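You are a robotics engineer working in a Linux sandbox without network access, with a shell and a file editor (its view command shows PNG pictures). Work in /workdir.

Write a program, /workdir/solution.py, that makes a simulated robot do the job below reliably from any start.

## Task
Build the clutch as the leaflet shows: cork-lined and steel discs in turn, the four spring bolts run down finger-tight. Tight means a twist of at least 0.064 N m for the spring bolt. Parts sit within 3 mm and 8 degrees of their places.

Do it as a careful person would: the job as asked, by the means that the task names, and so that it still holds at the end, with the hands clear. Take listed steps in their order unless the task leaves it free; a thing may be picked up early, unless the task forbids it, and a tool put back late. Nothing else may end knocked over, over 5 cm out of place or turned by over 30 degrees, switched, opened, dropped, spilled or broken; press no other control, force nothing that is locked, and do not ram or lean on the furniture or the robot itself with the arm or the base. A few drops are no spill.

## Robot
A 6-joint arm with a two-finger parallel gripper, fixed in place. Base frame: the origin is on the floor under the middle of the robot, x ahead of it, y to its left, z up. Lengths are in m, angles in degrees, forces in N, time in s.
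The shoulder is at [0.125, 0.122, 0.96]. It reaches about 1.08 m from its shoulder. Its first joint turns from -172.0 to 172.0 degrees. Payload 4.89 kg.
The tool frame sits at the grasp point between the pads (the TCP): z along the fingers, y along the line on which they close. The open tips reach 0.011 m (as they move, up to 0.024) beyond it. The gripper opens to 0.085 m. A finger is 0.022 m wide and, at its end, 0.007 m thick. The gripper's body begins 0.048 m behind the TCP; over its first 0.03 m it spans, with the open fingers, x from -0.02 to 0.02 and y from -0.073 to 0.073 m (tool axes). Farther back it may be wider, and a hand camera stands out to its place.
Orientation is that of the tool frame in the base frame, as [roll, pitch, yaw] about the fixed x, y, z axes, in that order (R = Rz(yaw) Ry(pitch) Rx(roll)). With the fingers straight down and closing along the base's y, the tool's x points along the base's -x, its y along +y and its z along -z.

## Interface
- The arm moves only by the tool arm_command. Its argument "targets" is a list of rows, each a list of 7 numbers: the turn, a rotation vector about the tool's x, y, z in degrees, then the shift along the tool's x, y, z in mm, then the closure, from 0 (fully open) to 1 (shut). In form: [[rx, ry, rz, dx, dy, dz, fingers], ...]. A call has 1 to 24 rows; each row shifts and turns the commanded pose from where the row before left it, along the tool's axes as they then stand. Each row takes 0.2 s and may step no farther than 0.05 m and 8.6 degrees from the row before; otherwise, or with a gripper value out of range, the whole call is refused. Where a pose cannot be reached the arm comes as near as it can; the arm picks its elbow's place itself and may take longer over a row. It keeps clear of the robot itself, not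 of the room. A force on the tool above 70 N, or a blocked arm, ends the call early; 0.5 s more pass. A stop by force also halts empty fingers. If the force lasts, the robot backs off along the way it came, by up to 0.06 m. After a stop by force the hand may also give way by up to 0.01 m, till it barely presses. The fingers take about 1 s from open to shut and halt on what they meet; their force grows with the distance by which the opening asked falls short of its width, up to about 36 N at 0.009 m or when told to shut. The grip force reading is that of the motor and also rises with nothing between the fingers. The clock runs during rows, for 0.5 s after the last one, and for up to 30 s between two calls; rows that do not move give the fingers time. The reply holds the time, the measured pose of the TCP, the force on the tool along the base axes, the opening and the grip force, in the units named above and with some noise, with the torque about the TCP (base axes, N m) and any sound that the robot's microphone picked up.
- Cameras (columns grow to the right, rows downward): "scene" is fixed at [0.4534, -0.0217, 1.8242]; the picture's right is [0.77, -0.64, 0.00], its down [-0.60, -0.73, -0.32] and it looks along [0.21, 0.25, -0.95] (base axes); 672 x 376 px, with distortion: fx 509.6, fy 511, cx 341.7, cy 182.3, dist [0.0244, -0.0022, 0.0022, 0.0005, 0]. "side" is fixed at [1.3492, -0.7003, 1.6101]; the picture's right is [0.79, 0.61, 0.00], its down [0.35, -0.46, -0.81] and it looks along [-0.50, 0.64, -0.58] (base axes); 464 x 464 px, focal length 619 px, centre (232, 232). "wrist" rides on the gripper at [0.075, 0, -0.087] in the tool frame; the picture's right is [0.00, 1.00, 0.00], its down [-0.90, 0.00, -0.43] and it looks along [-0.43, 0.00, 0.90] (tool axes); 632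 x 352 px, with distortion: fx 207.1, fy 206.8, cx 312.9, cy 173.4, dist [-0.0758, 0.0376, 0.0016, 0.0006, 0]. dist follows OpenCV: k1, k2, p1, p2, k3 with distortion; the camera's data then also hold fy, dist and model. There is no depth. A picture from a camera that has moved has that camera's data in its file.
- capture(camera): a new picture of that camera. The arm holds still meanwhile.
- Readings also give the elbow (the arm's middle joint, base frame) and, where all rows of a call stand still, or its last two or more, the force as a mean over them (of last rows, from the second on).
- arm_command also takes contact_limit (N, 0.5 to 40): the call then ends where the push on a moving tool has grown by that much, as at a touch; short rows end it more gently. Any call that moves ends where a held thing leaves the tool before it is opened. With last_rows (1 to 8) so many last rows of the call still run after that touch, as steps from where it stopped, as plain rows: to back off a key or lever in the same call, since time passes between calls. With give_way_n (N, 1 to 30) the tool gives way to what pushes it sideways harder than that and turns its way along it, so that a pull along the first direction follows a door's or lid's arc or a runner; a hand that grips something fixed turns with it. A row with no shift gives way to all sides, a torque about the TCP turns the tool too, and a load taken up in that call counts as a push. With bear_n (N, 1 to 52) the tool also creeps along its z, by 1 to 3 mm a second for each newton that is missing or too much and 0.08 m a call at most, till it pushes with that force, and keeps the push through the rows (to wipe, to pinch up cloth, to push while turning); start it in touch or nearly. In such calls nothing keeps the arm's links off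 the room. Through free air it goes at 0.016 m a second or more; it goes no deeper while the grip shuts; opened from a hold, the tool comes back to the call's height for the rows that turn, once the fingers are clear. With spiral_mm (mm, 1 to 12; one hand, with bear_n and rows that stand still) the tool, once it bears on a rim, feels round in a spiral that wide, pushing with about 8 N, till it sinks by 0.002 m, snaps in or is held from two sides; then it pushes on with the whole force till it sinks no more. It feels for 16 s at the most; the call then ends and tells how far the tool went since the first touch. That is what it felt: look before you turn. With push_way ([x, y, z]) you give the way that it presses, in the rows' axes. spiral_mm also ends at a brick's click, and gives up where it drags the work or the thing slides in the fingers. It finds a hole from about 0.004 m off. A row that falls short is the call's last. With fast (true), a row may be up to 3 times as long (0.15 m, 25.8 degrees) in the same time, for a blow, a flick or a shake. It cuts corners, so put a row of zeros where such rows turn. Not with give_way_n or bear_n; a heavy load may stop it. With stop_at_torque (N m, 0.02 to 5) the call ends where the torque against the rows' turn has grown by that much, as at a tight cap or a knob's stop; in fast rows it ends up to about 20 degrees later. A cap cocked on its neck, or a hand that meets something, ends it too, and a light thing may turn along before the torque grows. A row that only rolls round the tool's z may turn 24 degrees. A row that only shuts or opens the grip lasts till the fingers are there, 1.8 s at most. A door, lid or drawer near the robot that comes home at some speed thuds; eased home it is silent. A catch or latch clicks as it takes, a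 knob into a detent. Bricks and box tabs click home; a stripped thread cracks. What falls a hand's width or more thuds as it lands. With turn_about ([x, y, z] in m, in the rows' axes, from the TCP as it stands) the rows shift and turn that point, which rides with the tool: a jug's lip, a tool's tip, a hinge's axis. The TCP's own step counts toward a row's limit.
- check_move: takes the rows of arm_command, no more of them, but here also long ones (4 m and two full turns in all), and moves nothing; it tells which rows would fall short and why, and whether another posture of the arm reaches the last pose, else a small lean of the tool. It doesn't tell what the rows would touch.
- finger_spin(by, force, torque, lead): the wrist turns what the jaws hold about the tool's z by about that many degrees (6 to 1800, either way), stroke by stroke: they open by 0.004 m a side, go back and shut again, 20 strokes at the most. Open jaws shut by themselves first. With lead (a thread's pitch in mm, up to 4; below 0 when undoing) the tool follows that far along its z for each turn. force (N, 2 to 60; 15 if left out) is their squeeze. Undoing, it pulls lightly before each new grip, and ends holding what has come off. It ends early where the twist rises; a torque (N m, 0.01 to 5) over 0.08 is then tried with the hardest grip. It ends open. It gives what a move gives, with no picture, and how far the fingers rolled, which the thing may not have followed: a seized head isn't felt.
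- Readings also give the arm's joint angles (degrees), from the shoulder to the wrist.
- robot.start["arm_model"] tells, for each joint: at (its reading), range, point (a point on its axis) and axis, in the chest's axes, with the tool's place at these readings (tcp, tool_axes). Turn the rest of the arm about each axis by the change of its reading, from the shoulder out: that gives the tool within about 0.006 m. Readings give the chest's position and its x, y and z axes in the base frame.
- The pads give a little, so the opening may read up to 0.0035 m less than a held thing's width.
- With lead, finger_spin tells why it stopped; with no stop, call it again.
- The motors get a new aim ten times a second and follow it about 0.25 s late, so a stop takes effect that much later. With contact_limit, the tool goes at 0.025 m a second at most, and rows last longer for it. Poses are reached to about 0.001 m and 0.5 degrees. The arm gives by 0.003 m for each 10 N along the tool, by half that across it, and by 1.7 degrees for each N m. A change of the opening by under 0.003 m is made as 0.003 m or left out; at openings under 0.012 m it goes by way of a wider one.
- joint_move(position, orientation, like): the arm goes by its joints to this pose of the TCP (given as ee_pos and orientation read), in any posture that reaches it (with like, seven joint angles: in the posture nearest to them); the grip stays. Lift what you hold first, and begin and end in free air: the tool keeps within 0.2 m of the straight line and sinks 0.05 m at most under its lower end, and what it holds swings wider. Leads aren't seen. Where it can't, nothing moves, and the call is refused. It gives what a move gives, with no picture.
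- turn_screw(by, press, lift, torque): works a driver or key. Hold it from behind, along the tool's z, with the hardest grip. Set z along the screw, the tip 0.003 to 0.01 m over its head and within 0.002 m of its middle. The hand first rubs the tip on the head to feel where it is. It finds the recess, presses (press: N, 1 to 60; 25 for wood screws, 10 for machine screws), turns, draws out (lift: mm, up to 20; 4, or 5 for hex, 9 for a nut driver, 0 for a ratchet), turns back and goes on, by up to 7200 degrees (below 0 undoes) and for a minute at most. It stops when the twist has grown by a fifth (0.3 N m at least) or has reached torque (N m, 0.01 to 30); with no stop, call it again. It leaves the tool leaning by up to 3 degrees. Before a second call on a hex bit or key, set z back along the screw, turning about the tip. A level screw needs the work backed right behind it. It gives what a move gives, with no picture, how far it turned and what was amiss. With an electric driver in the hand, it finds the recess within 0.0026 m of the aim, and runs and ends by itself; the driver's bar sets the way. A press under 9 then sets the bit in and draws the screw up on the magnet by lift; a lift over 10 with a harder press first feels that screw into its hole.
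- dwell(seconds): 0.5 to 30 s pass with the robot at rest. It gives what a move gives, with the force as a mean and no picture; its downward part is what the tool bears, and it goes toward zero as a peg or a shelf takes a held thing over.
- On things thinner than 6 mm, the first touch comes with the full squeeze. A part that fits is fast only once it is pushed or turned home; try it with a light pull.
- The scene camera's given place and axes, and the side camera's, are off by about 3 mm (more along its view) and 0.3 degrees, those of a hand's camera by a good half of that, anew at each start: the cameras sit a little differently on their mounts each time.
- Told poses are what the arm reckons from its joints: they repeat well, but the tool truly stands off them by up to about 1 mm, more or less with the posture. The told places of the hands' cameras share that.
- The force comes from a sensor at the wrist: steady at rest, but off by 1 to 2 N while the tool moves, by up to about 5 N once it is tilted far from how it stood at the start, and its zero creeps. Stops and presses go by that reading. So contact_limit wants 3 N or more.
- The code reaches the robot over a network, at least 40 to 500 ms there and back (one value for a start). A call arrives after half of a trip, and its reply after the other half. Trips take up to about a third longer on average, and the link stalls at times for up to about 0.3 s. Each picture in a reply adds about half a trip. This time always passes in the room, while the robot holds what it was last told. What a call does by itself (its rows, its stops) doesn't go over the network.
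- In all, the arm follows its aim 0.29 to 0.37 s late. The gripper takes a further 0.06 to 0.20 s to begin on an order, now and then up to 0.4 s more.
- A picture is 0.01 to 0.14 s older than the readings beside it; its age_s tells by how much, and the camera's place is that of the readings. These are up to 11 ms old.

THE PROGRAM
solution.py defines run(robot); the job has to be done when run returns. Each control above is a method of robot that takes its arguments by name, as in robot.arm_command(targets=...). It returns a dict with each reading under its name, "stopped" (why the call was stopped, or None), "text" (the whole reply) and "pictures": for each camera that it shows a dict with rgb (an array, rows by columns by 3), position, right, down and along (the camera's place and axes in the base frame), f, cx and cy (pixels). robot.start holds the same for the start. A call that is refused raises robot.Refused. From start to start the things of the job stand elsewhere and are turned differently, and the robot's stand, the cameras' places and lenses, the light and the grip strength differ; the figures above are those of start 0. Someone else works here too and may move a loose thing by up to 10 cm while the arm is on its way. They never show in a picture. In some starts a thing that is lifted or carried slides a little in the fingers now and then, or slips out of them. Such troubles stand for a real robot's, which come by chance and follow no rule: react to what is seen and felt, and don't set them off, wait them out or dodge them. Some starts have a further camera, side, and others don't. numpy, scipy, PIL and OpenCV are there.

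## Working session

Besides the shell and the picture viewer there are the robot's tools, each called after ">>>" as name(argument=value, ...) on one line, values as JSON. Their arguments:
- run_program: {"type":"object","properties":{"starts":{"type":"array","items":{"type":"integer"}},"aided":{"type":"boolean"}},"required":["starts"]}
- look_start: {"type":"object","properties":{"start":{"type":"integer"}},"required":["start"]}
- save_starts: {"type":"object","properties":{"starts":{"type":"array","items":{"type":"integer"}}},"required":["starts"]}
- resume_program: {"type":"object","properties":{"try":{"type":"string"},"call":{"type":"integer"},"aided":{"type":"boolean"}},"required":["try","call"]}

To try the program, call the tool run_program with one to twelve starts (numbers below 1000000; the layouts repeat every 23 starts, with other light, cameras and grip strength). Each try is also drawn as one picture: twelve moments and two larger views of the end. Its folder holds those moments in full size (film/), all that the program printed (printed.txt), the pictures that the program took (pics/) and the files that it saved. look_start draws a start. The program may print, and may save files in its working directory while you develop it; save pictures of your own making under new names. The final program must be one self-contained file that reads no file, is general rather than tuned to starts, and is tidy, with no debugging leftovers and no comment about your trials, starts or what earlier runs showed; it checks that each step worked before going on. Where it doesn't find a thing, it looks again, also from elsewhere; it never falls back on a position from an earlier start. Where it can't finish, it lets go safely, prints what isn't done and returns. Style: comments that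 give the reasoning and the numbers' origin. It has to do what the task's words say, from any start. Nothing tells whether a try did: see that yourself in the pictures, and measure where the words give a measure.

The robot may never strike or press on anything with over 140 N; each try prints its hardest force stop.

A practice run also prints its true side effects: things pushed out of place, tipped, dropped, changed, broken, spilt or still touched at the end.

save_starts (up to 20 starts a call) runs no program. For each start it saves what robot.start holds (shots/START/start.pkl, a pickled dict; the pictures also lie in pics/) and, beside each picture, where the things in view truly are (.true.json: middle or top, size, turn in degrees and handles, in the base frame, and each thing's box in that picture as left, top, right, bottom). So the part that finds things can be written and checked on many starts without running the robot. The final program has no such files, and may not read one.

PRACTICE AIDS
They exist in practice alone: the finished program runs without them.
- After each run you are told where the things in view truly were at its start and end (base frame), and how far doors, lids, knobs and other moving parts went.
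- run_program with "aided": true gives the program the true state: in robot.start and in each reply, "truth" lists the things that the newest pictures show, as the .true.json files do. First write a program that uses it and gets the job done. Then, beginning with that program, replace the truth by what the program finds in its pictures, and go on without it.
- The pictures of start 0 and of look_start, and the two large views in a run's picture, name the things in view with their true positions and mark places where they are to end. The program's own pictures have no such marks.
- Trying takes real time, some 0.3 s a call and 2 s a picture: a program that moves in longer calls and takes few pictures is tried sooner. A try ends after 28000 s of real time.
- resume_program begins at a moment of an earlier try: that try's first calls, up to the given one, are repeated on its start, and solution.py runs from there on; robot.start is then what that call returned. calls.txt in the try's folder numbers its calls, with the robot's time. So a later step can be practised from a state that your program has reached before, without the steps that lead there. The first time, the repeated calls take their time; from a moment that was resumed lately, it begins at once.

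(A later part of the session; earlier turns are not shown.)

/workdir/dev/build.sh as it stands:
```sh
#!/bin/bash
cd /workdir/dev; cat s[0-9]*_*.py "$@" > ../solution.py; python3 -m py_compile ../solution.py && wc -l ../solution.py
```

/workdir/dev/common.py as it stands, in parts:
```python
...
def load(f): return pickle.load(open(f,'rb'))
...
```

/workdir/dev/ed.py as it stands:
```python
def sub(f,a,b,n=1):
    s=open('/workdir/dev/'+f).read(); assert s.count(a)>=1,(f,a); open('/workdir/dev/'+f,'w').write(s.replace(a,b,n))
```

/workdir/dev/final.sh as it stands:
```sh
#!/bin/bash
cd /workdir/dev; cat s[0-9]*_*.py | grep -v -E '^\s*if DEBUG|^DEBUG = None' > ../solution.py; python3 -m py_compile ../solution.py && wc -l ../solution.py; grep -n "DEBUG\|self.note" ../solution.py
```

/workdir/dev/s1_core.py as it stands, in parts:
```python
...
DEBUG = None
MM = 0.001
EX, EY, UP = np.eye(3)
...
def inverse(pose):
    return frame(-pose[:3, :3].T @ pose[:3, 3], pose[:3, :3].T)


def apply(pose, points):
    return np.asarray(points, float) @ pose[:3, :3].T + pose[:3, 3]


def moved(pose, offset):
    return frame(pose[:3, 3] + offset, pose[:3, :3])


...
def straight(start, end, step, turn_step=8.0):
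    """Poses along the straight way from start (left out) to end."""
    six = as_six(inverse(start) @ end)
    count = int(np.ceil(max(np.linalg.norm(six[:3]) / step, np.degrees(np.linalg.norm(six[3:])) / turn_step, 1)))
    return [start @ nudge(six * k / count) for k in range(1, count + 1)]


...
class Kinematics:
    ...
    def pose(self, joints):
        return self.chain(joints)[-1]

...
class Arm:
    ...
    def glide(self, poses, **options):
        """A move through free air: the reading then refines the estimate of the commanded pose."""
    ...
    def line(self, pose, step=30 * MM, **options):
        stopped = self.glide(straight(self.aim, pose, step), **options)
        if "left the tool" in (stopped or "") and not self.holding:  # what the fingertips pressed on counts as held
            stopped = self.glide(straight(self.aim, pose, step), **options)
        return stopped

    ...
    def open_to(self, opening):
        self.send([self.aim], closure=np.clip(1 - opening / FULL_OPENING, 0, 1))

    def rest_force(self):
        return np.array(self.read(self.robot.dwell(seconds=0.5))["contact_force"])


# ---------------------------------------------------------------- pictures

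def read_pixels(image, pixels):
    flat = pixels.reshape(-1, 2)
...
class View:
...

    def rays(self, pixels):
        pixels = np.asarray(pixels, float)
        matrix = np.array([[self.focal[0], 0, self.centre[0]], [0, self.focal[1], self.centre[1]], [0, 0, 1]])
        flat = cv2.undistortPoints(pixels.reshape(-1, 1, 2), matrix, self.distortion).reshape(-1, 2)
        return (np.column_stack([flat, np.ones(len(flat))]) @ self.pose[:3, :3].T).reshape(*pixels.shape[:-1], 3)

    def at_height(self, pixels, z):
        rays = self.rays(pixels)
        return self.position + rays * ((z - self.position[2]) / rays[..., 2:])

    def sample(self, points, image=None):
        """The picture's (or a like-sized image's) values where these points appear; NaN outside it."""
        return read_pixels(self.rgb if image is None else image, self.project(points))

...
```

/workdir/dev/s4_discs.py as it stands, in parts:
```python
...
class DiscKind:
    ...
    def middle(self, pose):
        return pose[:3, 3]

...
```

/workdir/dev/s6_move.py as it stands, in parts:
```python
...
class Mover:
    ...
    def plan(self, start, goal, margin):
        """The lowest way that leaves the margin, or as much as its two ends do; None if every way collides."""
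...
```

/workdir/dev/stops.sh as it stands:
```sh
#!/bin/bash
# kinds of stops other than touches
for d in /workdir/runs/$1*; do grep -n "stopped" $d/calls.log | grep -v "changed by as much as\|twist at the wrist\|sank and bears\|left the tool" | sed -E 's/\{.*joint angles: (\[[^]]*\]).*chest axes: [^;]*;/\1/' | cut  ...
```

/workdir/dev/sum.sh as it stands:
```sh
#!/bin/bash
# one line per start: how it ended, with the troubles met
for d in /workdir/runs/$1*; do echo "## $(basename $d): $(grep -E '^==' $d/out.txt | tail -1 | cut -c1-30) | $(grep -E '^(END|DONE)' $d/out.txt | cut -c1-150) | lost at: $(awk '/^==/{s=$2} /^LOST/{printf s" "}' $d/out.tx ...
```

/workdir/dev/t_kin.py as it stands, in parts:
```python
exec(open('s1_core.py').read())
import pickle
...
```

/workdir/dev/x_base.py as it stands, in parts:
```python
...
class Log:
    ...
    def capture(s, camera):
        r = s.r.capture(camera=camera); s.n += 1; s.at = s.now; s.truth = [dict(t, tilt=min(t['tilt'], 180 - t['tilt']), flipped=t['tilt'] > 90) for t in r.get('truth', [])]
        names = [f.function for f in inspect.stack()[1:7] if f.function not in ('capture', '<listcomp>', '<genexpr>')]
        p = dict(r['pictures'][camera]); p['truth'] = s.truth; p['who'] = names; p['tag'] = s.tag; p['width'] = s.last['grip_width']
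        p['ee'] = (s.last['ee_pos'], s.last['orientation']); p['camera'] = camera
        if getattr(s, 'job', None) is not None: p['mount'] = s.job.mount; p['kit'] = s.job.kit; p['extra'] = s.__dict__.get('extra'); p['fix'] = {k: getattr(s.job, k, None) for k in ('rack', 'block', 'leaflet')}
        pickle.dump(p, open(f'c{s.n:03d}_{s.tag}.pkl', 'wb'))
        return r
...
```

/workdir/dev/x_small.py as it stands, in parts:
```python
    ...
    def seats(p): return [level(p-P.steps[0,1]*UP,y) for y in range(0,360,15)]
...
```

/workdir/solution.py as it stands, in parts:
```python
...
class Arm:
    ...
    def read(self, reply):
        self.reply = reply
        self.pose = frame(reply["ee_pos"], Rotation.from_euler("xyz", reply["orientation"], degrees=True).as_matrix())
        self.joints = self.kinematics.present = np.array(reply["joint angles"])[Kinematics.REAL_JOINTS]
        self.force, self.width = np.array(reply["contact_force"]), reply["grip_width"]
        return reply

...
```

>>> run_program(starts=[78,79,80,81,82,83,84,85,86,87,88,89], aided=true)

```text
start 78: the program ran to its end; ended at 2101 s after 805 calls; force stops 0; side effects: none; picture: runs/057_start78/film.png
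truly, at the start (base frame, m): cork-lined disc middle [0.357, 0.569, 0.819], turned 45.0 degrees; steel disc middle [0.463, 0.463, 0.818], turned 135.0 degrees; cork-lined disc middle [0.378, 0.548, 0.819], turned 45.0 degrees; steel disc middle [0.484, 0.442, 0.818], turned 135.0 degrees; cork-lined disc middle [0.4, 0.527, 0.819], turned 45.0 degrees; steel disc middle [0.506, 0.421, 0.818], turned 135.0 degrees; cork-lined disc middle [0.421, 0.506, 0.819], turned 45.0 degrees; steel disc middle [0.527, 0.4, 0.818], turned -45.0 degrees; cork-lined disc middle [0.442, 0.484, 0.819], turned 45.0 degrees; push piece middle [0.661, 0.101, 0.765], turned -119.0 degrees; release bearing middle [0.739, 0.123, 0.754], turned 23.0 degrees; pressure plate middle [0.827, 0.184, 0.76], turned -45.0 degrees; clutch spring middle [0.74, 0.393, 0.763], turned 157.0 degrees; clutch spring middle [0.691, 0.148, 0.763], turned -175.0 degrees; clutch spring middle [0.791, 0.377, 0.763], turned 167.0 degrees; clutch spring middle [1.042, 0.133, 0.763], turned 99.0 degrees
truly, at the end (base frame, m):

start 79: the program ran to its end; ended at 2077 s after 744 calls; force stops 0; side effects: none; picture: runs/057_start79/film.png
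truly, at the start (base frame, m): cork-lined disc middle [0.357, 0.569, 0.819], turned 45.0 degrees; steel disc middle [0.463, 0.463, 0.818], turned 135.0 degrees; cork-lined disc middle [0.378, 0.548, 0.819], turned 45.0 degrees; steel disc middle [0.484, 0.442, 0.818], turned 135.0 degrees; cork-lined disc middle [0.4, 0.527, 0.819], turned 45.0 degrees; steel disc middle [0.506, 0.421, 0.818], turned 135.0 degrees; cork-lined disc middle [0.421, 0.506, 0.819], turned 45.0 degrees; steel disc middle [0.527, 0.4, 0.818], turned -45.0 degrees; cork-lined disc middle [0.442, 0.484, 0.819], turned 45.0 degrees; push piece middle [0.813, 0.071, 0.765], turned 110.0 degrees; release bearing middle [0.805, -0.071, 0.754], turned 116.0 degrees; pressure plate middle [0.776, 0.217, 0.76], turned -146.0 degrees; clutch spring middle [0.528, 0.262, 0.763], turned 58.0 degrees; clutch spring middle [0.555, 0.176, 0.763], turned 105.0 degrees; clutch spring middle [0.606, 0.178, 0.763], turned 141.0 degrees; clutch spring middle [0.714, 0.141, 0.763], turned -165.0 degrees
truly, at the end (base frame, m):

start 80: the program ran to its end; ended at 2139 s after 803 calls; force stops 0; side effects: none; picture: runs/057_start80/film.png
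truly, at the start (base frame, m): cork-lined disc middle [0.357, 0.499, 0.819], turned 45.0 degrees; steel disc middle [0.463, 0.392, 0.818], turned 135.0 degrees; cork-lined disc middle [0.378, 0.477, 0.819], turned 45.0 degrees; steel disc middle [0.484, 0.371, 0.818], turned 135.0 degrees; cork-lined disc middle [0.4, 0.456, 0.819], turned 45.0 degrees; steel disc middle [0.506, 0.35, 0.818], turned 135.0 degrees; cork-lined disc middle [0.421, 0.435, 0.819], turned 45.0 degrees; steel disc middle [0.527, 0.329, 0.818], turned -45.0 degrees; cork-lined disc middle [0.442, 0.414, 0.819], turned 45.0 degrees; push piece middle [0.737, 0.286, 0.76], turned 159.0 degrees; release bearing middle [0.926, -0.094, 0.754], turned 51.0 degrees; pressure plate middle [0.821, 0.164, 0.76], turned -124.0 degrees; clutch spring middle [0.881, 0.054, 0.763], turned 141.0 degrees; clutch spring middle [1.045, 0.034, 0.763], turned -71.0 degrees; clutch spring middle [0.793, 0.029, 0.763], turned -129.0 degrees; clutch spring middle [0.839, 0.005, 0.763], turned 9.0 degrees
truly, at the end (base frame, m):

start 81: the program ran to its end; ended at 2396 s after 835 calls; force stops 0; side effects: none; picture: runs/057_start81/film.png
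truly, at the start (base frame, m): cork-lined disc middle [0.357, 0.428, 0.819], turned 45.0 degrees; steel disc middle [0.463, 0.322, 0.818], turned 135.0 degrees; cork-lined disc middle [0.378, 0.407, 0.819], turned 45.0 degrees; steel disc middle [0.484, 0.3, 0.818], turned 135.0 degrees; cork-lined disc middle [0.4, 0.385, 0.819], turned 45.0 degrees; steel disc middle [0.506, 0.279, 0.818], turned 135.0 degrees; cork-lined disc middle [0.421, 0.364, 0.819], turned 45.0 degrees; steel disc middle [0.527, 0.258, 0.818], turned -45.0 degrees; cork-lined disc middle [0.442, 0.343, 0.819], turned 45.0 degrees; push piece middle [0.73, 0.248, 0.765], turned 51.0 degrees; release bearing middle [0.553, 0.232, 0.754], turned 1.0 degrees; pressure plate middle [0.815, 0.07, 0.76], turned 67.0 degrees; clutch spring middle [0.538, 0.078, 0.763], turned -14.0 degrees; clutch spring middle [0.949, 0.06, 0.763], turned -111.0 degrees; clutch spring middle [0.7, 0.293, 0.763], turned -143.0 degrees; clutch spring middle [0.726, -0.097, 0.763], turned -160.0 degrees
truly, at the end (base frame, m):

start 82: the program ran to its end; ended at 2311 s after 813 calls; force stops 0; side effects: none; picture: runs/057_start82/film.png
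truly, at the start (base frame, m): cork-lined disc middle [0.357, 0.569, 0.819], turned 45.0 degrees; steel disc middle [0.463, 0.463, 0.818], turned 135.0 degrees; cork-lined disc middle [0.378, 0.548, 0.819], turned 45.0 degrees; steel disc middle [0.484, 0.442, 0.818], turned 135.0 degrees; cork-lined disc middle [0.4, 0.527, 0.819], turned 45.0 degrees; steel disc middle [0.506, 0.421, 0.818], turned 135.0 degrees; cork-lined disc middle [0.421, 0.506, 0.819], turned 45.0 degrees; steel disc middle [0.527, 0.4, 0.818], turned -45.0 degrees; cork-lined disc middle [0.442, 0.484, 0.819], turned 45.0 degrees; push piece middle [0.928, -0.003, 0.765], turned 116.0 degrees; release bearing middle [0.51, 0.261, 0.754], turned 15.0 degrees; pressure plate middle [0.81, 0.226, 0.76], turned -101.0 degrees; clutch spring middle [0.571, 0.119, 0.763], turned 128.0 degrees; clutch spring middle [0.532, 0.342, 0.763], turned -160.0 degrees; clutch spring middle [0.553, 0.224, 0.763], turned -50.0 degrees; clutch spring middle [0.762, 0.03, 0.763], turned -124.0 degrees
truly, at the end (base frame, m): cork-lined disc middle [0.647, 0.308, 0.786], turned 90.0 degrees; steel disc middle [0.647, 0.307, 0.804], turned 104.0 degrees; cork-lined disc middle [0.647, 0.308, 0.791], turned 90.0 degrees; steel disc middle [0.647, 0.307, 0.799], turned 105.0 degrees; cork-lined disc middle [0.647, 0.307, 0.796], turned 90.0 degrees; steel disc middle [0.647, 0.307, 0.793], turned 104.0 degrees; cork-lined disc middle [0.647, 0.307, 0.801], turned 90.0 degrees; steel disc middle [0.647, 0.308, 0.788], turned 103.0 degrees; cork-lined disc middle [0.647, 0.307, 0.806], turned 90.0 degrees; push piece middle [0.647, 0.307, 0.805], turned 131.0 degrees; release bearing middle [0.647, 0.307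, 0.814], turned 7.0 degrees; pressure plate middle [0.647, 0.307, 0.818], turned -135.0 degrees; clutch spring middle [0.619, 0.308, 0.826], turned 67.0 degrees; clutch spring middle [0.646, 0.279, 0.826], turned -176.0 degrees; clutch spring middle [0.647, 0.336, 0.826], turned -35.0 degrees; clutch spring middle [0.674, 0.307, 0.826], turned -170.0 degrees

start 83: the program ran to its end; ended at 2407 s after 791 calls; force stops 0; side effects: none; picture: runs/057_start83/film.png
truly, at the start (base frame, m): cork-lined disc middle [0.357, 0.499, 0.819], turned 45.0 degrees; steel disc middle [0.463, 0.392, 0.818], turned 135.0 degrees; cork-lined disc middle [0.378, 0.477, 0.819], turned 45.0 degrees; steel disc middle [0.484, 0.371, 0.818], turned 135.0 degrees; cork-lined disc middle [0.4, 0.456, 0.819], turned 45.0 degrees; steel disc middle [0.506, 0.35, 0.818], turned 135.0 degrees; cork-lined disc middle [0.421, 0.435, 0.819], turned 45.0 degrees; steel disc middle [0.527, 0.329, 0.818], turned -45.0 degrees; cork-lined disc middle [0.442, 0.414, 0.819], turned 45.0 degrees; push piece middle [0.751, 0.257, 0.765], turned 136.0 degrees; release bearing middle [0.769, 0.126, 0.754], turned 25.0 degrees; pressure plate middle [0.972, 0.143, 0.76], turned 153.0 degrees; clutch spring middle [0.951, -0.024, 0.763], turned -103.0 degrees; clutch spring middle [0.487, 0.198, 0.763], turned 102.0 degrees; clutch spring middle [0.929, -0.065, 0.763], turned -128.0 degrees; clutch spring middle [0.576, 0.109, 0.763], turned -131.0 degrees
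truly, at the end (base frame, m): cork-lined disc middle [0.647, 0.237, 0.786], turned 90.0 degrees; steel disc middle [0.647, 0.237, 0.804], turned 105.0 degrees; cork-lined disc middle [0.647, 0.236, 0.791], turned 90.0 degrees; steel disc middle [0.647, 0.237, 0.799], turned 105.0 degrees; cork-lined disc middle [0.647, 0.236, 0.796], turned 90.0 degrees; steel disc middle [0.647, 0.237, 0.793], turned 106.0 degrees; cork-lined disc middle [0.647, 0.237, 0.801], turned 90.0 degrees; steel disc middle [0.647, 0.236, 0.788], turned 104.0 degrees; cork-lined disc middle [0.647, 0.237, 0.806], turned 90.0 degrees; push piece middle [0.647, 0.237, 0.805], turned 138.0 degrees; release bearing middle [0.647, 0.237, 0.813], turned 10.0 degrees; pressure plate middle [0.647, 0.236, 0.818], turned -135.0 degrees; clutch spring middle [0.647, 0.209, 0.826], turned -58.0 degrees; clutch spring middle [0.675, 0.236, 0.826], turned 27.0 degrees; clutch spring middle [0.619, 0.237, 0.826], turned -173.0 degrees; clutch spring middle [0.647, 0.265, 0.826], turned -101.0 degrees

start 84: the program ran to its end; ended at 2259 s after 728 calls; force stops 0; side effects: none; picture: runs/057_start84/film.png
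truly, at the start (base frame, m): cork-lined disc middle [0.392, 0.605, 0.819], turned 45.0 degrees; steel disc middle [0.499, 0.498, 0.818], turned 135.0 degrees; cork-lined disc middle [0.414, 0.583, 0.819], turned 45.0 degrees; steel disc middle [0.52, 0.477, 0.818], turned 135.0 degrees; cork-lined disc middle [0.435, 0.562, 0.819], turned 45.0 degrees; steel disc middle [0.541, 0.456, 0.818], turned 135.0 degrees; cork-lined disc middle [0.456, 0.541, 0.819], turned 45.0 degrees; steel disc middle [0.562, 0.435, 0.818], turned -45.0 degrees; cork-lined disc middle [0.477, 0.52, 0.819], turned 45.0 degrees; push piece middle [0.679, 0.19, 0.765], turned 42.0 degrees; release bearing middle [0.801, 0.084, 0.754], turned -172.0 degrees; pressure plate middle [0.849, 0.248, 0.76], turned -49.0 degrees; clutch spring middle [0.594, 0.242, 0.763], turned -104.0 degrees; clutch spring middle [0.919, 0.173, 0.763], turned 142.0 degrees; clutch spring middle [1.021, 0.067, 0.763], turned -13.0 degrees; clutch spring middle [0.757, 0.454, 0.763], turned -20.0 degrees
truly, at the end (base frame, m):

start 85: the program ran to its end; ended at 2217 s after 854 calls; force stops 0; side effects: none; picture: runs/057_start85/film.png
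truly, at the start (base frame, m): cork-lined disc middle [0.357, 0.499, 0.819], turned 45.0 degrees; steel disc middle [0.463, 0.392, 0.818], turned 135.0 degrees; cork-lined disc middle [0.378, 0.477, 0.819], turned 45.0 degrees; steel disc middle [0.484, 0.371, 0.818], turned 135.0 degrees; cork-lined disc middle [0.4, 0.456, 0.819], turned 45.0 degrees; steel disc middle [0.506, 0.35, 0.818], turned 135.0 degrees; cork-lined disc middle [0.421, 0.435, 0.819], turned 45.0 degrees; steel disc middle [0.527, 0.329, 0.818], turned -45.0 degrees; cork-lined disc middle [0.442, 0.414, 0.819], turned 45.0 degrees; push piece middle [1.068, 0.096, 0.765], turned -125.0 degrees; release bearing middle [0.772, 0.308, 0.754], turned 119.0 degrees; pressure plate middle [0.845, 0.123, 0.76], turned 35.0 degrees; clutch spring middle [0.849, -0.175, 0.763], turned -102.0 degrees; clutch spring middle [0.918, -0.105, 0.763], turned -46.0 degrees; clutch spring middle [0.479, 0.223, 0.763], turned -134.0 degrees; clutch spring middle [0.993, 0.116, 0.763], turned -48.0 degrees
truly, at the end (base frame, m):

start 86: the program ran to its end; ended at 2112 s after 780 calls; force stops 0; side effects: none; picture: runs/057_start86/film.png
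truly, at the start (base frame, m): cork-lined disc middle [0.322, 0.463, 0.819], turned 45.0 degrees; steel disc middle [0.428, 0.357, 0.818], turned 135.0 degrees; cork-lined disc middle [0.343, 0.442, 0.819], turned 45.0 degrees; steel disc middle [0.449, 0.336, 0.818], turned 135.0 degrees; cork-lined disc middle [0.364, 0.421, 0.819], turned 45.0 degrees; steel disc middle [0.47, 0.315, 0.818], turned 135.0 degrees; cork-lined disc middle [0.385, 0.4, 0.819], turned 45.0 degrees; steel disc middle [0.491, 0.294, 0.818], turned -45.0 degrees; cork-lined disc middle [0.407, 0.378, 0.819], turned 45.0 degrees; push piece middle [0.664, 0.331, 0.765], turned -97.0 degrees; release bearing middle [0.671, -0.083, 0.754], turned -68.0 degrees; pressure plate middle [0.785, 0.045, 0.76], turned 48.0 degrees; clutch spring middle [0.659, -0.03, 0.763], turned 92.0 degrees; clutch spring middle [0.934, 0.079, 0.763], turned -21.0 degrees; clutch spring middle [0.721, 0.131, 0.763], turned -108.0 degrees; clutch spring middle [0.497, 0.134, 0.763], turned 74.0 degrees
truly, at the end (base frame, m): cork-lined disc middle [0.612, 0.201, 0.786], turned 90.0 degrees; steel disc middle [0.612, 0.202, 0.804], turned 105.0 degrees; cork-lined disc middle [0.612, 0.202, 0.791], turned 90.0 degrees; steel disc middle [0.612, 0.201, 0.799], turned 105.0 degrees; cork-lined disc middle [0.611, 0.202, 0.796], turned 90.0 degrees; steel disc middle [0.612, 0.201, 0.793], turned 105.0 degrees; cork-lined disc middle [0.612, 0.201, 0.801], turned 90.0 degrees; steel disc middle [0.612, 0.201, 0.788], turned 105.0 degrees; cork-lined disc middle [0.612, 0.202, 0.806], turned 45.0 degrees; push piece middle [0.612, 0.201, 0.805], turned -106.0 degrees; release bearing middle [0.612, 0.201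, 0.813], turned -49.0 degrees; pressure plate middle [0.612, 0.201, 0.818], turned 45.0 degrees; clutch spring middle [0.611, 0.23, 0.826], turned 137.0 degrees; clutch spring middle [0.584, 0.202, 0.826], turned -66.0 degrees; clutch spring middle [0.611, 0.174, 0.826], turned -78.0 degrees; clutch spring middle [0.64, 0.202, 0.826], turned 14.0 degrees

start 87: the program ran to its end; ended at 2066 s after 768 calls; force stops 0; side effects: none; picture: runs/057_start87/film.png
truly, at the start (base frame, m): cork-lined disc middle [0.357, 0.64, 0.819], turned 45.0 degrees; steel disc middle [0.463, 0.534, 0.818], turned 135.0 degrees; cork-lined disc middle [0.378, 0.619, 0.819], turned 45.0 degrees; steel disc middle [0.484, 0.513, 0.818], turned 135.0 degrees; cork-lined disc middle [0.4, 0.598, 0.819], turned 45.0 degrees; steel disc middle [0.506, 0.491, 0.818], turned 135.0 degrees; cork-lined disc middle [0.421, 0.576, 0.819], turned 45.0 degrees; steel disc middle [0.527, 0.47, 0.818], turned -45.0 degrees; cork-lined disc middle [0.442, 0.555, 0.819], turned 45.0 degrees; push piece middle [0.642, 0.259, 0.765], turned 61.0 degrees; release bearing middle [0.463, 0.398, 0.754], turned -21.0 degrees; pressure plate middle [0.821, 0.257, 0.76], turned -96.0 degrees; clutch spring middle [0.548, 0.269, 0.763], turned -165.0 degrees; clutch spring middle [0.935, 0.297, 0.763], turned 58.0 degrees; clutch spring middle [0.734, 0.093, 0.763], turned 64.0 degrees; clutch spring middle [0.605, 0.229, 0.763], turned -83.0 degrees
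truly, at the end (base frame, m):

start 88: the program ran to its end; ended at 2152 s after 776 calls; force stops 0; side effects: none; picture: runs/057_start88/film.png
truly, at the start (base frame, m): cork-lined disc middle [0.392, 0.463, 0.819], turned 45.0 degrees; steel disc middle [0.499, 0.357, 0.818], turned 135.0 degrees; cork-lined disc middle [0.414, 0.442, 0.819], turned 45.0 degrees; steel disc middle [0.52, 0.336, 0.818], turned 135.0 degrees; cork-lined disc middle [0.435, 0.421, 0.819], turned 45.0 degrees; steel disc middle [0.541, 0.315, 0.818], turned 135.0 degrees; cork-lined disc middle [0.456, 0.4, 0.819], turned 45.0 degrees; steel disc middle [0.562, 0.294, 0.818], turned -45.0 degrees; cork-lined disc middle [0.477, 0.378, 0.819], turned 45.0 degrees; push piece middle [1.05, 0.062, 0.765], turned 96.0 degrees; release bearing middle [0.598, 0.082, 0.754], turned -101.0 degrees; pressure plate middle [0.857, 0.101, 0.76], turned -20.0 degrees; clutch spring middle [0.74, 0.307, 0.763], turned -66.0 degrees; clutch spring middle [0.48, 0.187, 0.763], turned 47.0 degrees; clutch spring middle [0.735, -0.065, 0.763], turned 12.0 degrees; clutch spring middle [0.556, 0.127, 0.763], turned -44.0 degrees
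truly, at the end (base frame, m):

start 89: the program ran to its end; ended at 2252 s after 753 calls; force stops 0; side effects: none; picture: runs/057_start89/film.png
truly, at the start (base frame, m): cork-lined disc middle [0.392, 0.675, 0.819], turned 45.0 degrees; steel disc middle [0.499, 0.569, 0.818], turned 135.0 degrees; cork-lined disc middle [0.414, 0.654, 0.819], turned 45.0 degrees; steel disc middle [0.52, 0.548, 0.818], turned 135.0 degrees; cork-lined disc middle [0.435, 0.633, 0.819], turned 45.0 degrees; steel disc middle [0.541, 0.527, 0.818], turned 135.0 degrees; cork-lined disc middle [0.456, 0.612, 0.819], turned 45.0 degrees; steel disc middle [0.562, 0.506, 0.818], turned -45.0 degrees; cork-lined disc middle [0.477, 0.59, 0.819], turned 45.0 degrees; push piece middle [0.804, 0.468, 0.765], turned -174.0 degrees; release bearing middle [0.833, 0.385, 0.754], turned -103.0 degrees; pressure plate middle [0.885, 0.233, 0.76], turned 77.0 degrees; clutch spring middle [0.619, 0.262, 0.763], turned 158.0 degrees; clutch spring middle [0.584, 0.289, 0.763], turned 87.0 degrees; clutch spring middle [0.876, -0.008, 0.763], turned -157.0 degrees; clutch spring middle [0.555, 0.381, 0.763], turned 170.0 degrees
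truly, at the end (base frame, m): cork-lined disc middle [0.683, 0.414, 0.786], turned 90.0 degrees; steel disc middle [0.682, 0.414, 0.804], turned 104.0 degrees; cork-lined disc middle [0.683, 0.413, 0.791], turned 90.0 degrees; steel disc middle [0.683, 0.413, 0.799], turned 105.0 degrees; cork-lined disc middle [0.683, 0.413, 0.796], turned 90.0 degrees; steel disc middle [0.682, 0.413, 0.793], turned 104.0 degrees; cork-lined disc middle [0.682, 0.414, 0.801], turned 90.0 degrees; steel disc middle [0.682, 0.414, 0.788], turned 103.0 degrees; cork-lined disc middle [0.683, 0.414, 0.806], turned 90.0 degrees; push piece middle [0.682, 0.413, 0.805], turned 163.0 degrees; release bearing middle [0.682, 0.413, 0.813], turned -133.0 degrees; pressure plate middle [0.683, 0.413, 0.818], turned 135.0 degrees; clutch spring middle [0.654, 0.414, 0.826], turned 82.0 degrees; clutch spring middle [0.682, 0.442, 0.826], turned 101.0 degrees; clutch spring middle [0.71, 0.414, 0.826], turned 158.0 degrees; clutch spring middle [0.682, 0.386, 0.826], turned -175.0 degrees
```

```bash
cd /workdir/dev; ./sum.sh 057; ./stops.sh 057 2
```

```text
## 057_start78: == 19 spring bolt 4 142 1775 7 | DONE 2101 78 | lost at:  press 3 shuffle 0 spiral 2
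## 057_start79: == 19 spring bolt 4 139 1784 7 | DONE 2077 78 | lost at:  press 3 shuffle 0 spiral 2
## 057_start80: == 19 spring bolt 4 154 1839 7 | DONE 2139 84 | lost at: 2 3  press 1 shuffle 2 spiral 3
## 057_start81: == 19 spring bolt 4 160 2052 7 | DONE 2396 86 | lost at: 0  press 3 shuffle 0 spiral 1
## 057_start82: == 19 spring bolt 4 156 1959 7 | DONE 2310 85 | lost at:  press 3 shuffle 0 spiral 2
## 057_start83: == 19 spring bolt 4 146 2079 7 | DONE 2406 77 | lost at: 0 8  press 2 shuffle 0 spiral 3
## 057_start84: == 19 spring bolt 4 134 1955 6 | DONE 2258 73 | lost at:  press 3 shuffle 0 spiral 2
## 057_start85: == 19 spring bolt 4 152 1875 8 | DONE 2217 98 | lost at:  press 2 shuffle 0 spiral 2
## 057_start86: == 19 spring bolt 4 144 1827 7 | DONE 2112 79 | lost at: 4 11  press 3 shuffle 0 spiral 3
## 057_start87: == 19 spring bolt 4 140 1735 7 | DONE 2066 78 | lost at:  press 3 shuffle 0 spiral 3
## 057_start88: == 19 spring bolt 4 140 1856 7 | DONE 2151 78 | lost at:  press 2 shuffle 2 spiral 2
## 057_start89: == 19 spring bolt 4 138 1914 7 | DONE 2252 78 | lost at:  press 2 shuffle 1 spiral 2
```

```bash
cd /workdir/dev; cat > ends.py <<'E'
import sys,glob,pickle,numpy as np
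for d in sorted(glob.glob(f'/workdir/runs/{sys.argv[1]}*')):
    p=pickle.load(open(sorted(glob.glob(d+'/c*.pkl'))[-1],'rb')); T=p['truth']; k=p['kit'][:3,3]
    def z(n): return sorted(round(t['centre'][2]*1000) for t in T if n in t['name'])
    off=max(min(abs(np.hypot(*(np.array(t['centre'])-k)[:2])-r) for r in (0,.028)) for t in T if any(n in t['name'] for n in('disc','spring','plate','bearing','piece')))
    heads=[l.split()[1] for l in open(d+'/out.txt') if l.startswith(' head')]
    print(d[-7:],z('disc'),z('piece'),z('bearing'),z('plate'),z('clutch spring'),z('bolt'),'off %.1f'%(off*1000),' '.join(heads))
E
python3 ends.py 057; ./final.sh; cd ..; grep -n -i -E "trial|\bstarts?\b.*#|#.*\bstarts?\b|earlier|debug|todo|tried " solution.py | head -20; python3 -m pyflakes solution.py 2>&1 | head; awk 'length>140' solution.py | wc -l; sed -n 1,45p solution.py
```

```text
2049 ../solution.py
594:        trial_mount, trial_kit = model(unknown)
596:            view.remount(trial_mount)
597:        misses = [(view.project(apply(trial_kit, bore)) - pixel) / 0.2 for view, bore, pixel in sightings]
778:    def candidates(self, views, earlier, kit, count=8):
779:        """Rough poses, anywhere and at any slant, of a ring of this colour that the earlier pictures do not show."""
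794:        volume = np.maximum(colour_in_space(views) - colour_in_space(earlier), 0)
1319:            allowed, tried = self.top.distance(patch.points) < -5 * MM, []
1324:                    tried += [self.recognise(part, seeing, point, 12 * MM, count=72, rounds=8)] if seeing else []
1564:        trials = (Thing(place.part, pivot @ turn(UP, off) @ inverse(pivot) @ place.pose) for off in (0, -25, 25))
1565:        return all(self.roomiest(itertools.islice(self.head_grasps(trial), 12), trial, but=but) for trial in trials)
1890:        part, tried = thing.part, False
1895:                stand, tried = self.confirm_stand(part, stand), True
python3.13: No module named pyflakes
1
import contextlib
import copy
import itertools

import cv2
import numpy as np
from scipy import ndimage, optimize
from scipy.spatial.transform import Rotation

MM = 0.001
EX, EY, UP = np.eye(3)


class GiveUp(Exception):
    """A step cannot be finished."""


class Balked(GiveUp):
    """A move cannot be made; another way of going about the step may still do."""


class Lost(Exception):
    """The held part has left the fingers."""


# ---------------------------------------------------------------- geometry

def unit(vector):
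    return np.asarray(vector, float) / np.linalg.norm(vector)


def heading(degrees):
    return np.array([np.cos(np.radians(degrees)), np.sin(np.radians(degrees)), 0.0])


def azimuth(vector):
    return np.degrees(np.arctan2(vector[1], vector[0]))


def wrap(angle, period=360.0):
    return (angle + period / 2) % period - period / 2


def frame(origin=(0, 0, 0), axes=np.eye(3)):
    pose = np.eye(4)Traceback (most recent call last):
  File "/workdir/dev/ends.py", line 5, in <module>
    off=max(min(abs(np.hypot(*(np.array(t['centre'])-k)[:2])-r) for r in (0,.028)) for t in T if any(n in t['name'] for n in('disc','spring','plate','bearing','piece')))
ValueError: max() iterable argument is empty
```

```bash
cd /workdir/dev; cat > ends.py <<'E'
import sys,glob,pickle,numpy as np
for d in sorted(glob.glob(f'/workdir/runs/{sys.argv[1]}*')):
    P=[pickle.load(open(f,'rb')) for f in sorted(glob.glob(d+'/c*.pkl'))[-4:]]; p=max(P[::-1],key=lambda p:len(p['truth'])); T=p['truth']; k=p['kit'][:3,3]
    def z(n): return sorted(round(t['centre'][2]*1000) for t in T if n in t['name'])
    off=max([min(abs(np.hypot(*(np.array(t['centre'])-k)[:2])-r) for r in (0,.028)) for t in T if any(n in t['name'] for n in('disc','spring','plate','bearing','piece'))],default=-.001)
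    heads=[l.split()[1] for l in open(d+'/out.txt') if l.startswith(' head')]
    print(d[-7:],[len(q['truth']) for q in P],z('disc'),z('piece'),z('bearing'),z('plate'),z('clutch spring'),z('bolt'),'off %.1f'%(off*1000),' '.join(heads))
E
python3 ends.py 057; cat > unused.py <<'E'
import ast,re,collections
src=open('/workdir/solution.py').read(); tree=ast.parse(src); words=collections.Counter(re.findall(r'[A-Za-z_]\w*',src))
names=[n.name for n in ast.walk(tree) if isinstance(n,(ast.FunctionDef,ast.ClassDef))]+[n.id for n in ast.walk(tree) if isinstance(n,ast.Name) and isinstance(n.ctx,ast.Store)]+[n.attr for n in ast.walk(tree) if isinstance(n,ast.Attribute) and isinstance(n.ctx,ast.Store)]
print('once only:',[n for n in set(names) if words[n]==1 and n!='_'])
for f in ast.walk(tree):
    if isinstance(f,ast.FunctionDef):
        st={n.id for n in ast.walk(f) if isinstance(n,ast.Name) and isinstance(n.ctx,ast.Store)}|{a.arg for a in f.args.args}; ld={n.id for n in ast.walk(f) if isinstance(n,ast.Name) and isinstance(n.ctx,ast.Load)}
        u=st-ld-{'_','self','cls'}
        if u: print(f.name,u)
E
python3 unused.py; awk 'length>140 {print NR": "$0}' ../solution.py
```

```text
start78 [0, 0, 0, 0] [] [] [] [] [] [] off -1.0 -0.3 -0.4 -0.4 -0.5
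start79 [0, 0, 0, 0] [] [] [] [] [] [] off -1.0 -0.5 -0.4 -0.6 -0.6
start80 [0, 0, 0, 0] [] [] [] [] [] [] off -1.0 -0.7 -0.8 -0.8 -0.8
start81 [0, 0, 0, 0] [] [] [] [] [] [] off -1.0 -0.6 -0.6 -0.4 -0.7
start82 [16, 16, 16, 16] [786, 788, 791, 793, 796, 799, 801, 804, 806] [805] [814] [818] [826, 826, 826, 826] [] off 1.1 -0.7 -0.8 -0.7 -0.8
start83 [16, 16, 16, 16] [786, 788, 791, 793, 796, 799, 801, 804, 806] [805] [813] [818] [826, 826, 826, 826] [] off 0.7 -0.0 -0.0 0.2 -0.0
start84 [0, 0, 0, 0] [] [] [] [] [] [] off -1.0 -0.3 -0.4 -0.2 -0.5
start85 [0, 0, 0, 0] [] [] [] [] [] [] off -1.0 -0.5 -0.4 -0.4 -0.3
start86 [16, 16, 16, 16] [786, 788, 791, 793, 796, 799, 801, 804, 806] [805] [813] [818] [826, 826, 826, 826] [] off 1.1 -0.1 -0.3 -0.3 -0.1
start87 [0, 0, 0, 0] [] [] [] [] [] [] off -1.0 -0.4 -0.3 -0.2 -0.3
start88 [0, 0, 0, 0] [] [] [] [] [] [] off -1.0 -0.2 -0.2 -0.2 -0.2
start89 [16, 16, 16, 16] [786, 788, 791, 793, 796, 799, 801, 804, 806] [805] [813] [818] [826, 826, 826, 826] [] off 1.7 -0.8 -0.5 -0.6 -0.5
once only: ['rest_force', 'at_height']
green {'blue', 'light'}
gold {'light'}
red {'blue', 'light'}
grey {'light'}
tan {'light'}
wooden {'light'}
press_bearing {'seat'}
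855:         misfits = [np.linalg.norm(local[:, :2, 3], axis=1) / MM - 2.5, np.abs(tilt - 11.5) - 2.5, np.abs(local[:, 2, 3] - wedged) / MM - 2.5]
```

```bash
cd /workdir/dev; python3 - <<'E'
from ed import sub
import re
s=open('s1_core.py').read()
a=s.index('\n    def rest_force(self):'); b=s.index('\n\n# ---------------------------------------------------------------- pictures')
s=s[:a]+s[b:]
a=s.index('    def at_height(self'); b=s.index('    def sample(self'); s=s[:a]+s[b:]
open('s1_core.py','w').write(s)
sub('s4_discs.py',"np.abs(tilt - 11.5) - 2.5, np.abs(local[:, 2, 3] - wedged) / MM - 2.5]","np.abs(tilt - 11.5) - 2.5,\n                   np.abs(local[:, 2, 3] - wedged) / MM - 2.5]")
E
grep -n -B3 -A3 "np.abs(tilt - 11.5)" s4_discs.py; ./final.sh; python3 unused.py | head -1; cd ../runs; for d in 04[0-4]* 050* 057*; do awk -v d=$d '/^==/{s=$2} /^LOST /{print d, s, $0}' $d/out.txt; done 2>/dev/null | cut -c1-70; cat ../dev/x_drop.py | head -30
```

```text
157-        """The same for a steel disc that hangs on the hub by its teeth, which holds it centred at 9 to 14 degrees."""
158-        local = inverse(kit) @ poses
159-        tilt = np.degrees(np.arccos(np.minimum(np.abs(local[:, 2, 2]), 1)))
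160:        misfits = [np.linalg.norm(local[:, :2, 3], axis=1) / MM - 2.5, np.abs(tilt - 11.5) - 2.5,
161-                   np.abs(local[:, 2, 3] - wedged) / MM - 2.5]
162-        return 0.04 * np.maximum(np.max(misfits, axis=0), 0)
163-
2043 ../solution.py
once only: ['rays']
041_start43 11 LOST 845.1 [ 240. -120.   43.]
043_start37 16 LOST 957.7 [140. -87.  54.]
043_start37 16 LOST 1092.3 [152. -84.  50.]
043_start39 9 LOST 573.9 [ 80.  30. 142.]
043_start51 17 LOST 1357.3 [ 252. -137.   53.]
043_start53 19 LOST 2164.4 [384.  35.  54.]
044_start62 16 LOST 961.0 [ 19.  20. 142.]
044_start62 17 LOST 1415.6 [249.   2.  73.]
044_start63 17 LOST 1255.4 [149. -26.  50.]
057_start86 11 LOST 713.6 [232.  12.  75.]

def run(robot):
    global DEBUG
    out=open('out.txt','w',buffering=1); DEBUG=lambda *a: print(*a,file=out)
    L,m,a,first=begin(robot,DiscLayer); kit=m.kit
    rnd=np.random.default_rng(int(abs(kit[0,3])*1e5))
    for i in range(2):
        kind=[CORK,STEEL][(i+int(kit[1,3]*1e4))%2]; L.tag=f'd{i}'
        P=m.in_rack(kind); m.take_from_rack(kind,P); hold=m.held.pose
        discs=[kit@turn(UP,angle)@shift(0,0,.104)@turn(EY,15)@turn(EX,flip) for angle in kind.plain for flip in (0,180)]
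        goal=m.easiest([d@inverse(hold) for d in discs],.013,.01,m.solids(but=m.basket))
        way=m.plan(a.aim,goal,.015); k=int(len(way)*rnd.uniform(.15,1.05))
        a.glide(way[:k]); DEBUG(kind.name,'drop at',k,len(way),(apply(inverse(kit),(a.pose@hold)[:3,3])*1000).round(),round(tilt_of(a.pose@hold)))
        a.open_to(.013); m.held,m.load,a.holding=None,NO_LOAD,False; L.dwell(seconds=2); a.line(moved(a.aim@shift(z=-.03),.05*UP))
        a.open_to(FULL_OPENING); save_state(L,m,i); L.tag=f'o{i}'; m.overview(); m.capture('scene')
        DEBUG(truths(L,m,kind.name))
        if i==0: break
```

```bash
cd /workdir/dev; python3 - <<'E'
s=open('s1_core.py').read()
a=s.index('    def rays(self'); b=s.index('    def sample(self'); s=s[:a]+s[b:]
open('s1_core.py','w').write(s)
E
./final.sh; python3 unused.py | head -1
cat > x_stress.py <<'E'

class X(X):
    rnd=None; dropped=set(); going=False
    def insert(m,seats,depth):
        m.going=np.hypot(*apply(inverse(m.kit),seats[0][:3,3])[:2])<.05
        try: return super().insert(seats,depth)
        finally: m.going=False
    def travel(m,goal,margin=25*MM):
        m.rnd=m.rnd or np.random.default_rng(int(abs(m.mount[0,3])*1e8))
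        tag=m.robot.tag
        if m.held is not None and m.going and tag not in m.dropped and m.rnd.random()<.45:
            m.dropped.add(tag); a=m.arm; way=m.plan(a.aim,goal,margin)
            if way:
                way=[p for x,y in zip([a.aim]+way,way+[goal]) for p in straight(x,y,.02)]
                k=max(1,int(len(way)*m.rnd.uniform(.3,1.02))); a.glide(way[:k]); part=m.held.part
                DEBUG('DROP',part.name,(apply(inverse(m.kit),part.middle(a.pose@m.held.pose))*1000).round())
                a.open_to(a.width+6*MM); a.line(moved(a.aim,.03*UP)); a.open_to(0)
                m.capture(); m.capture('scene')
                DEBUG('  now',[((apply(inverse(m.kit),t['centre'])*1000).round().tolist(),t['tilt']) for t in m.robot.truth if part.name in t['name']])
                raise Lost
        return super().travel(goal,margin)
E
./build.sh x_base.py x_all.py x_stress.py
```

```text
2037 ../solution.py
once only: []
2175 ../solution.py
```

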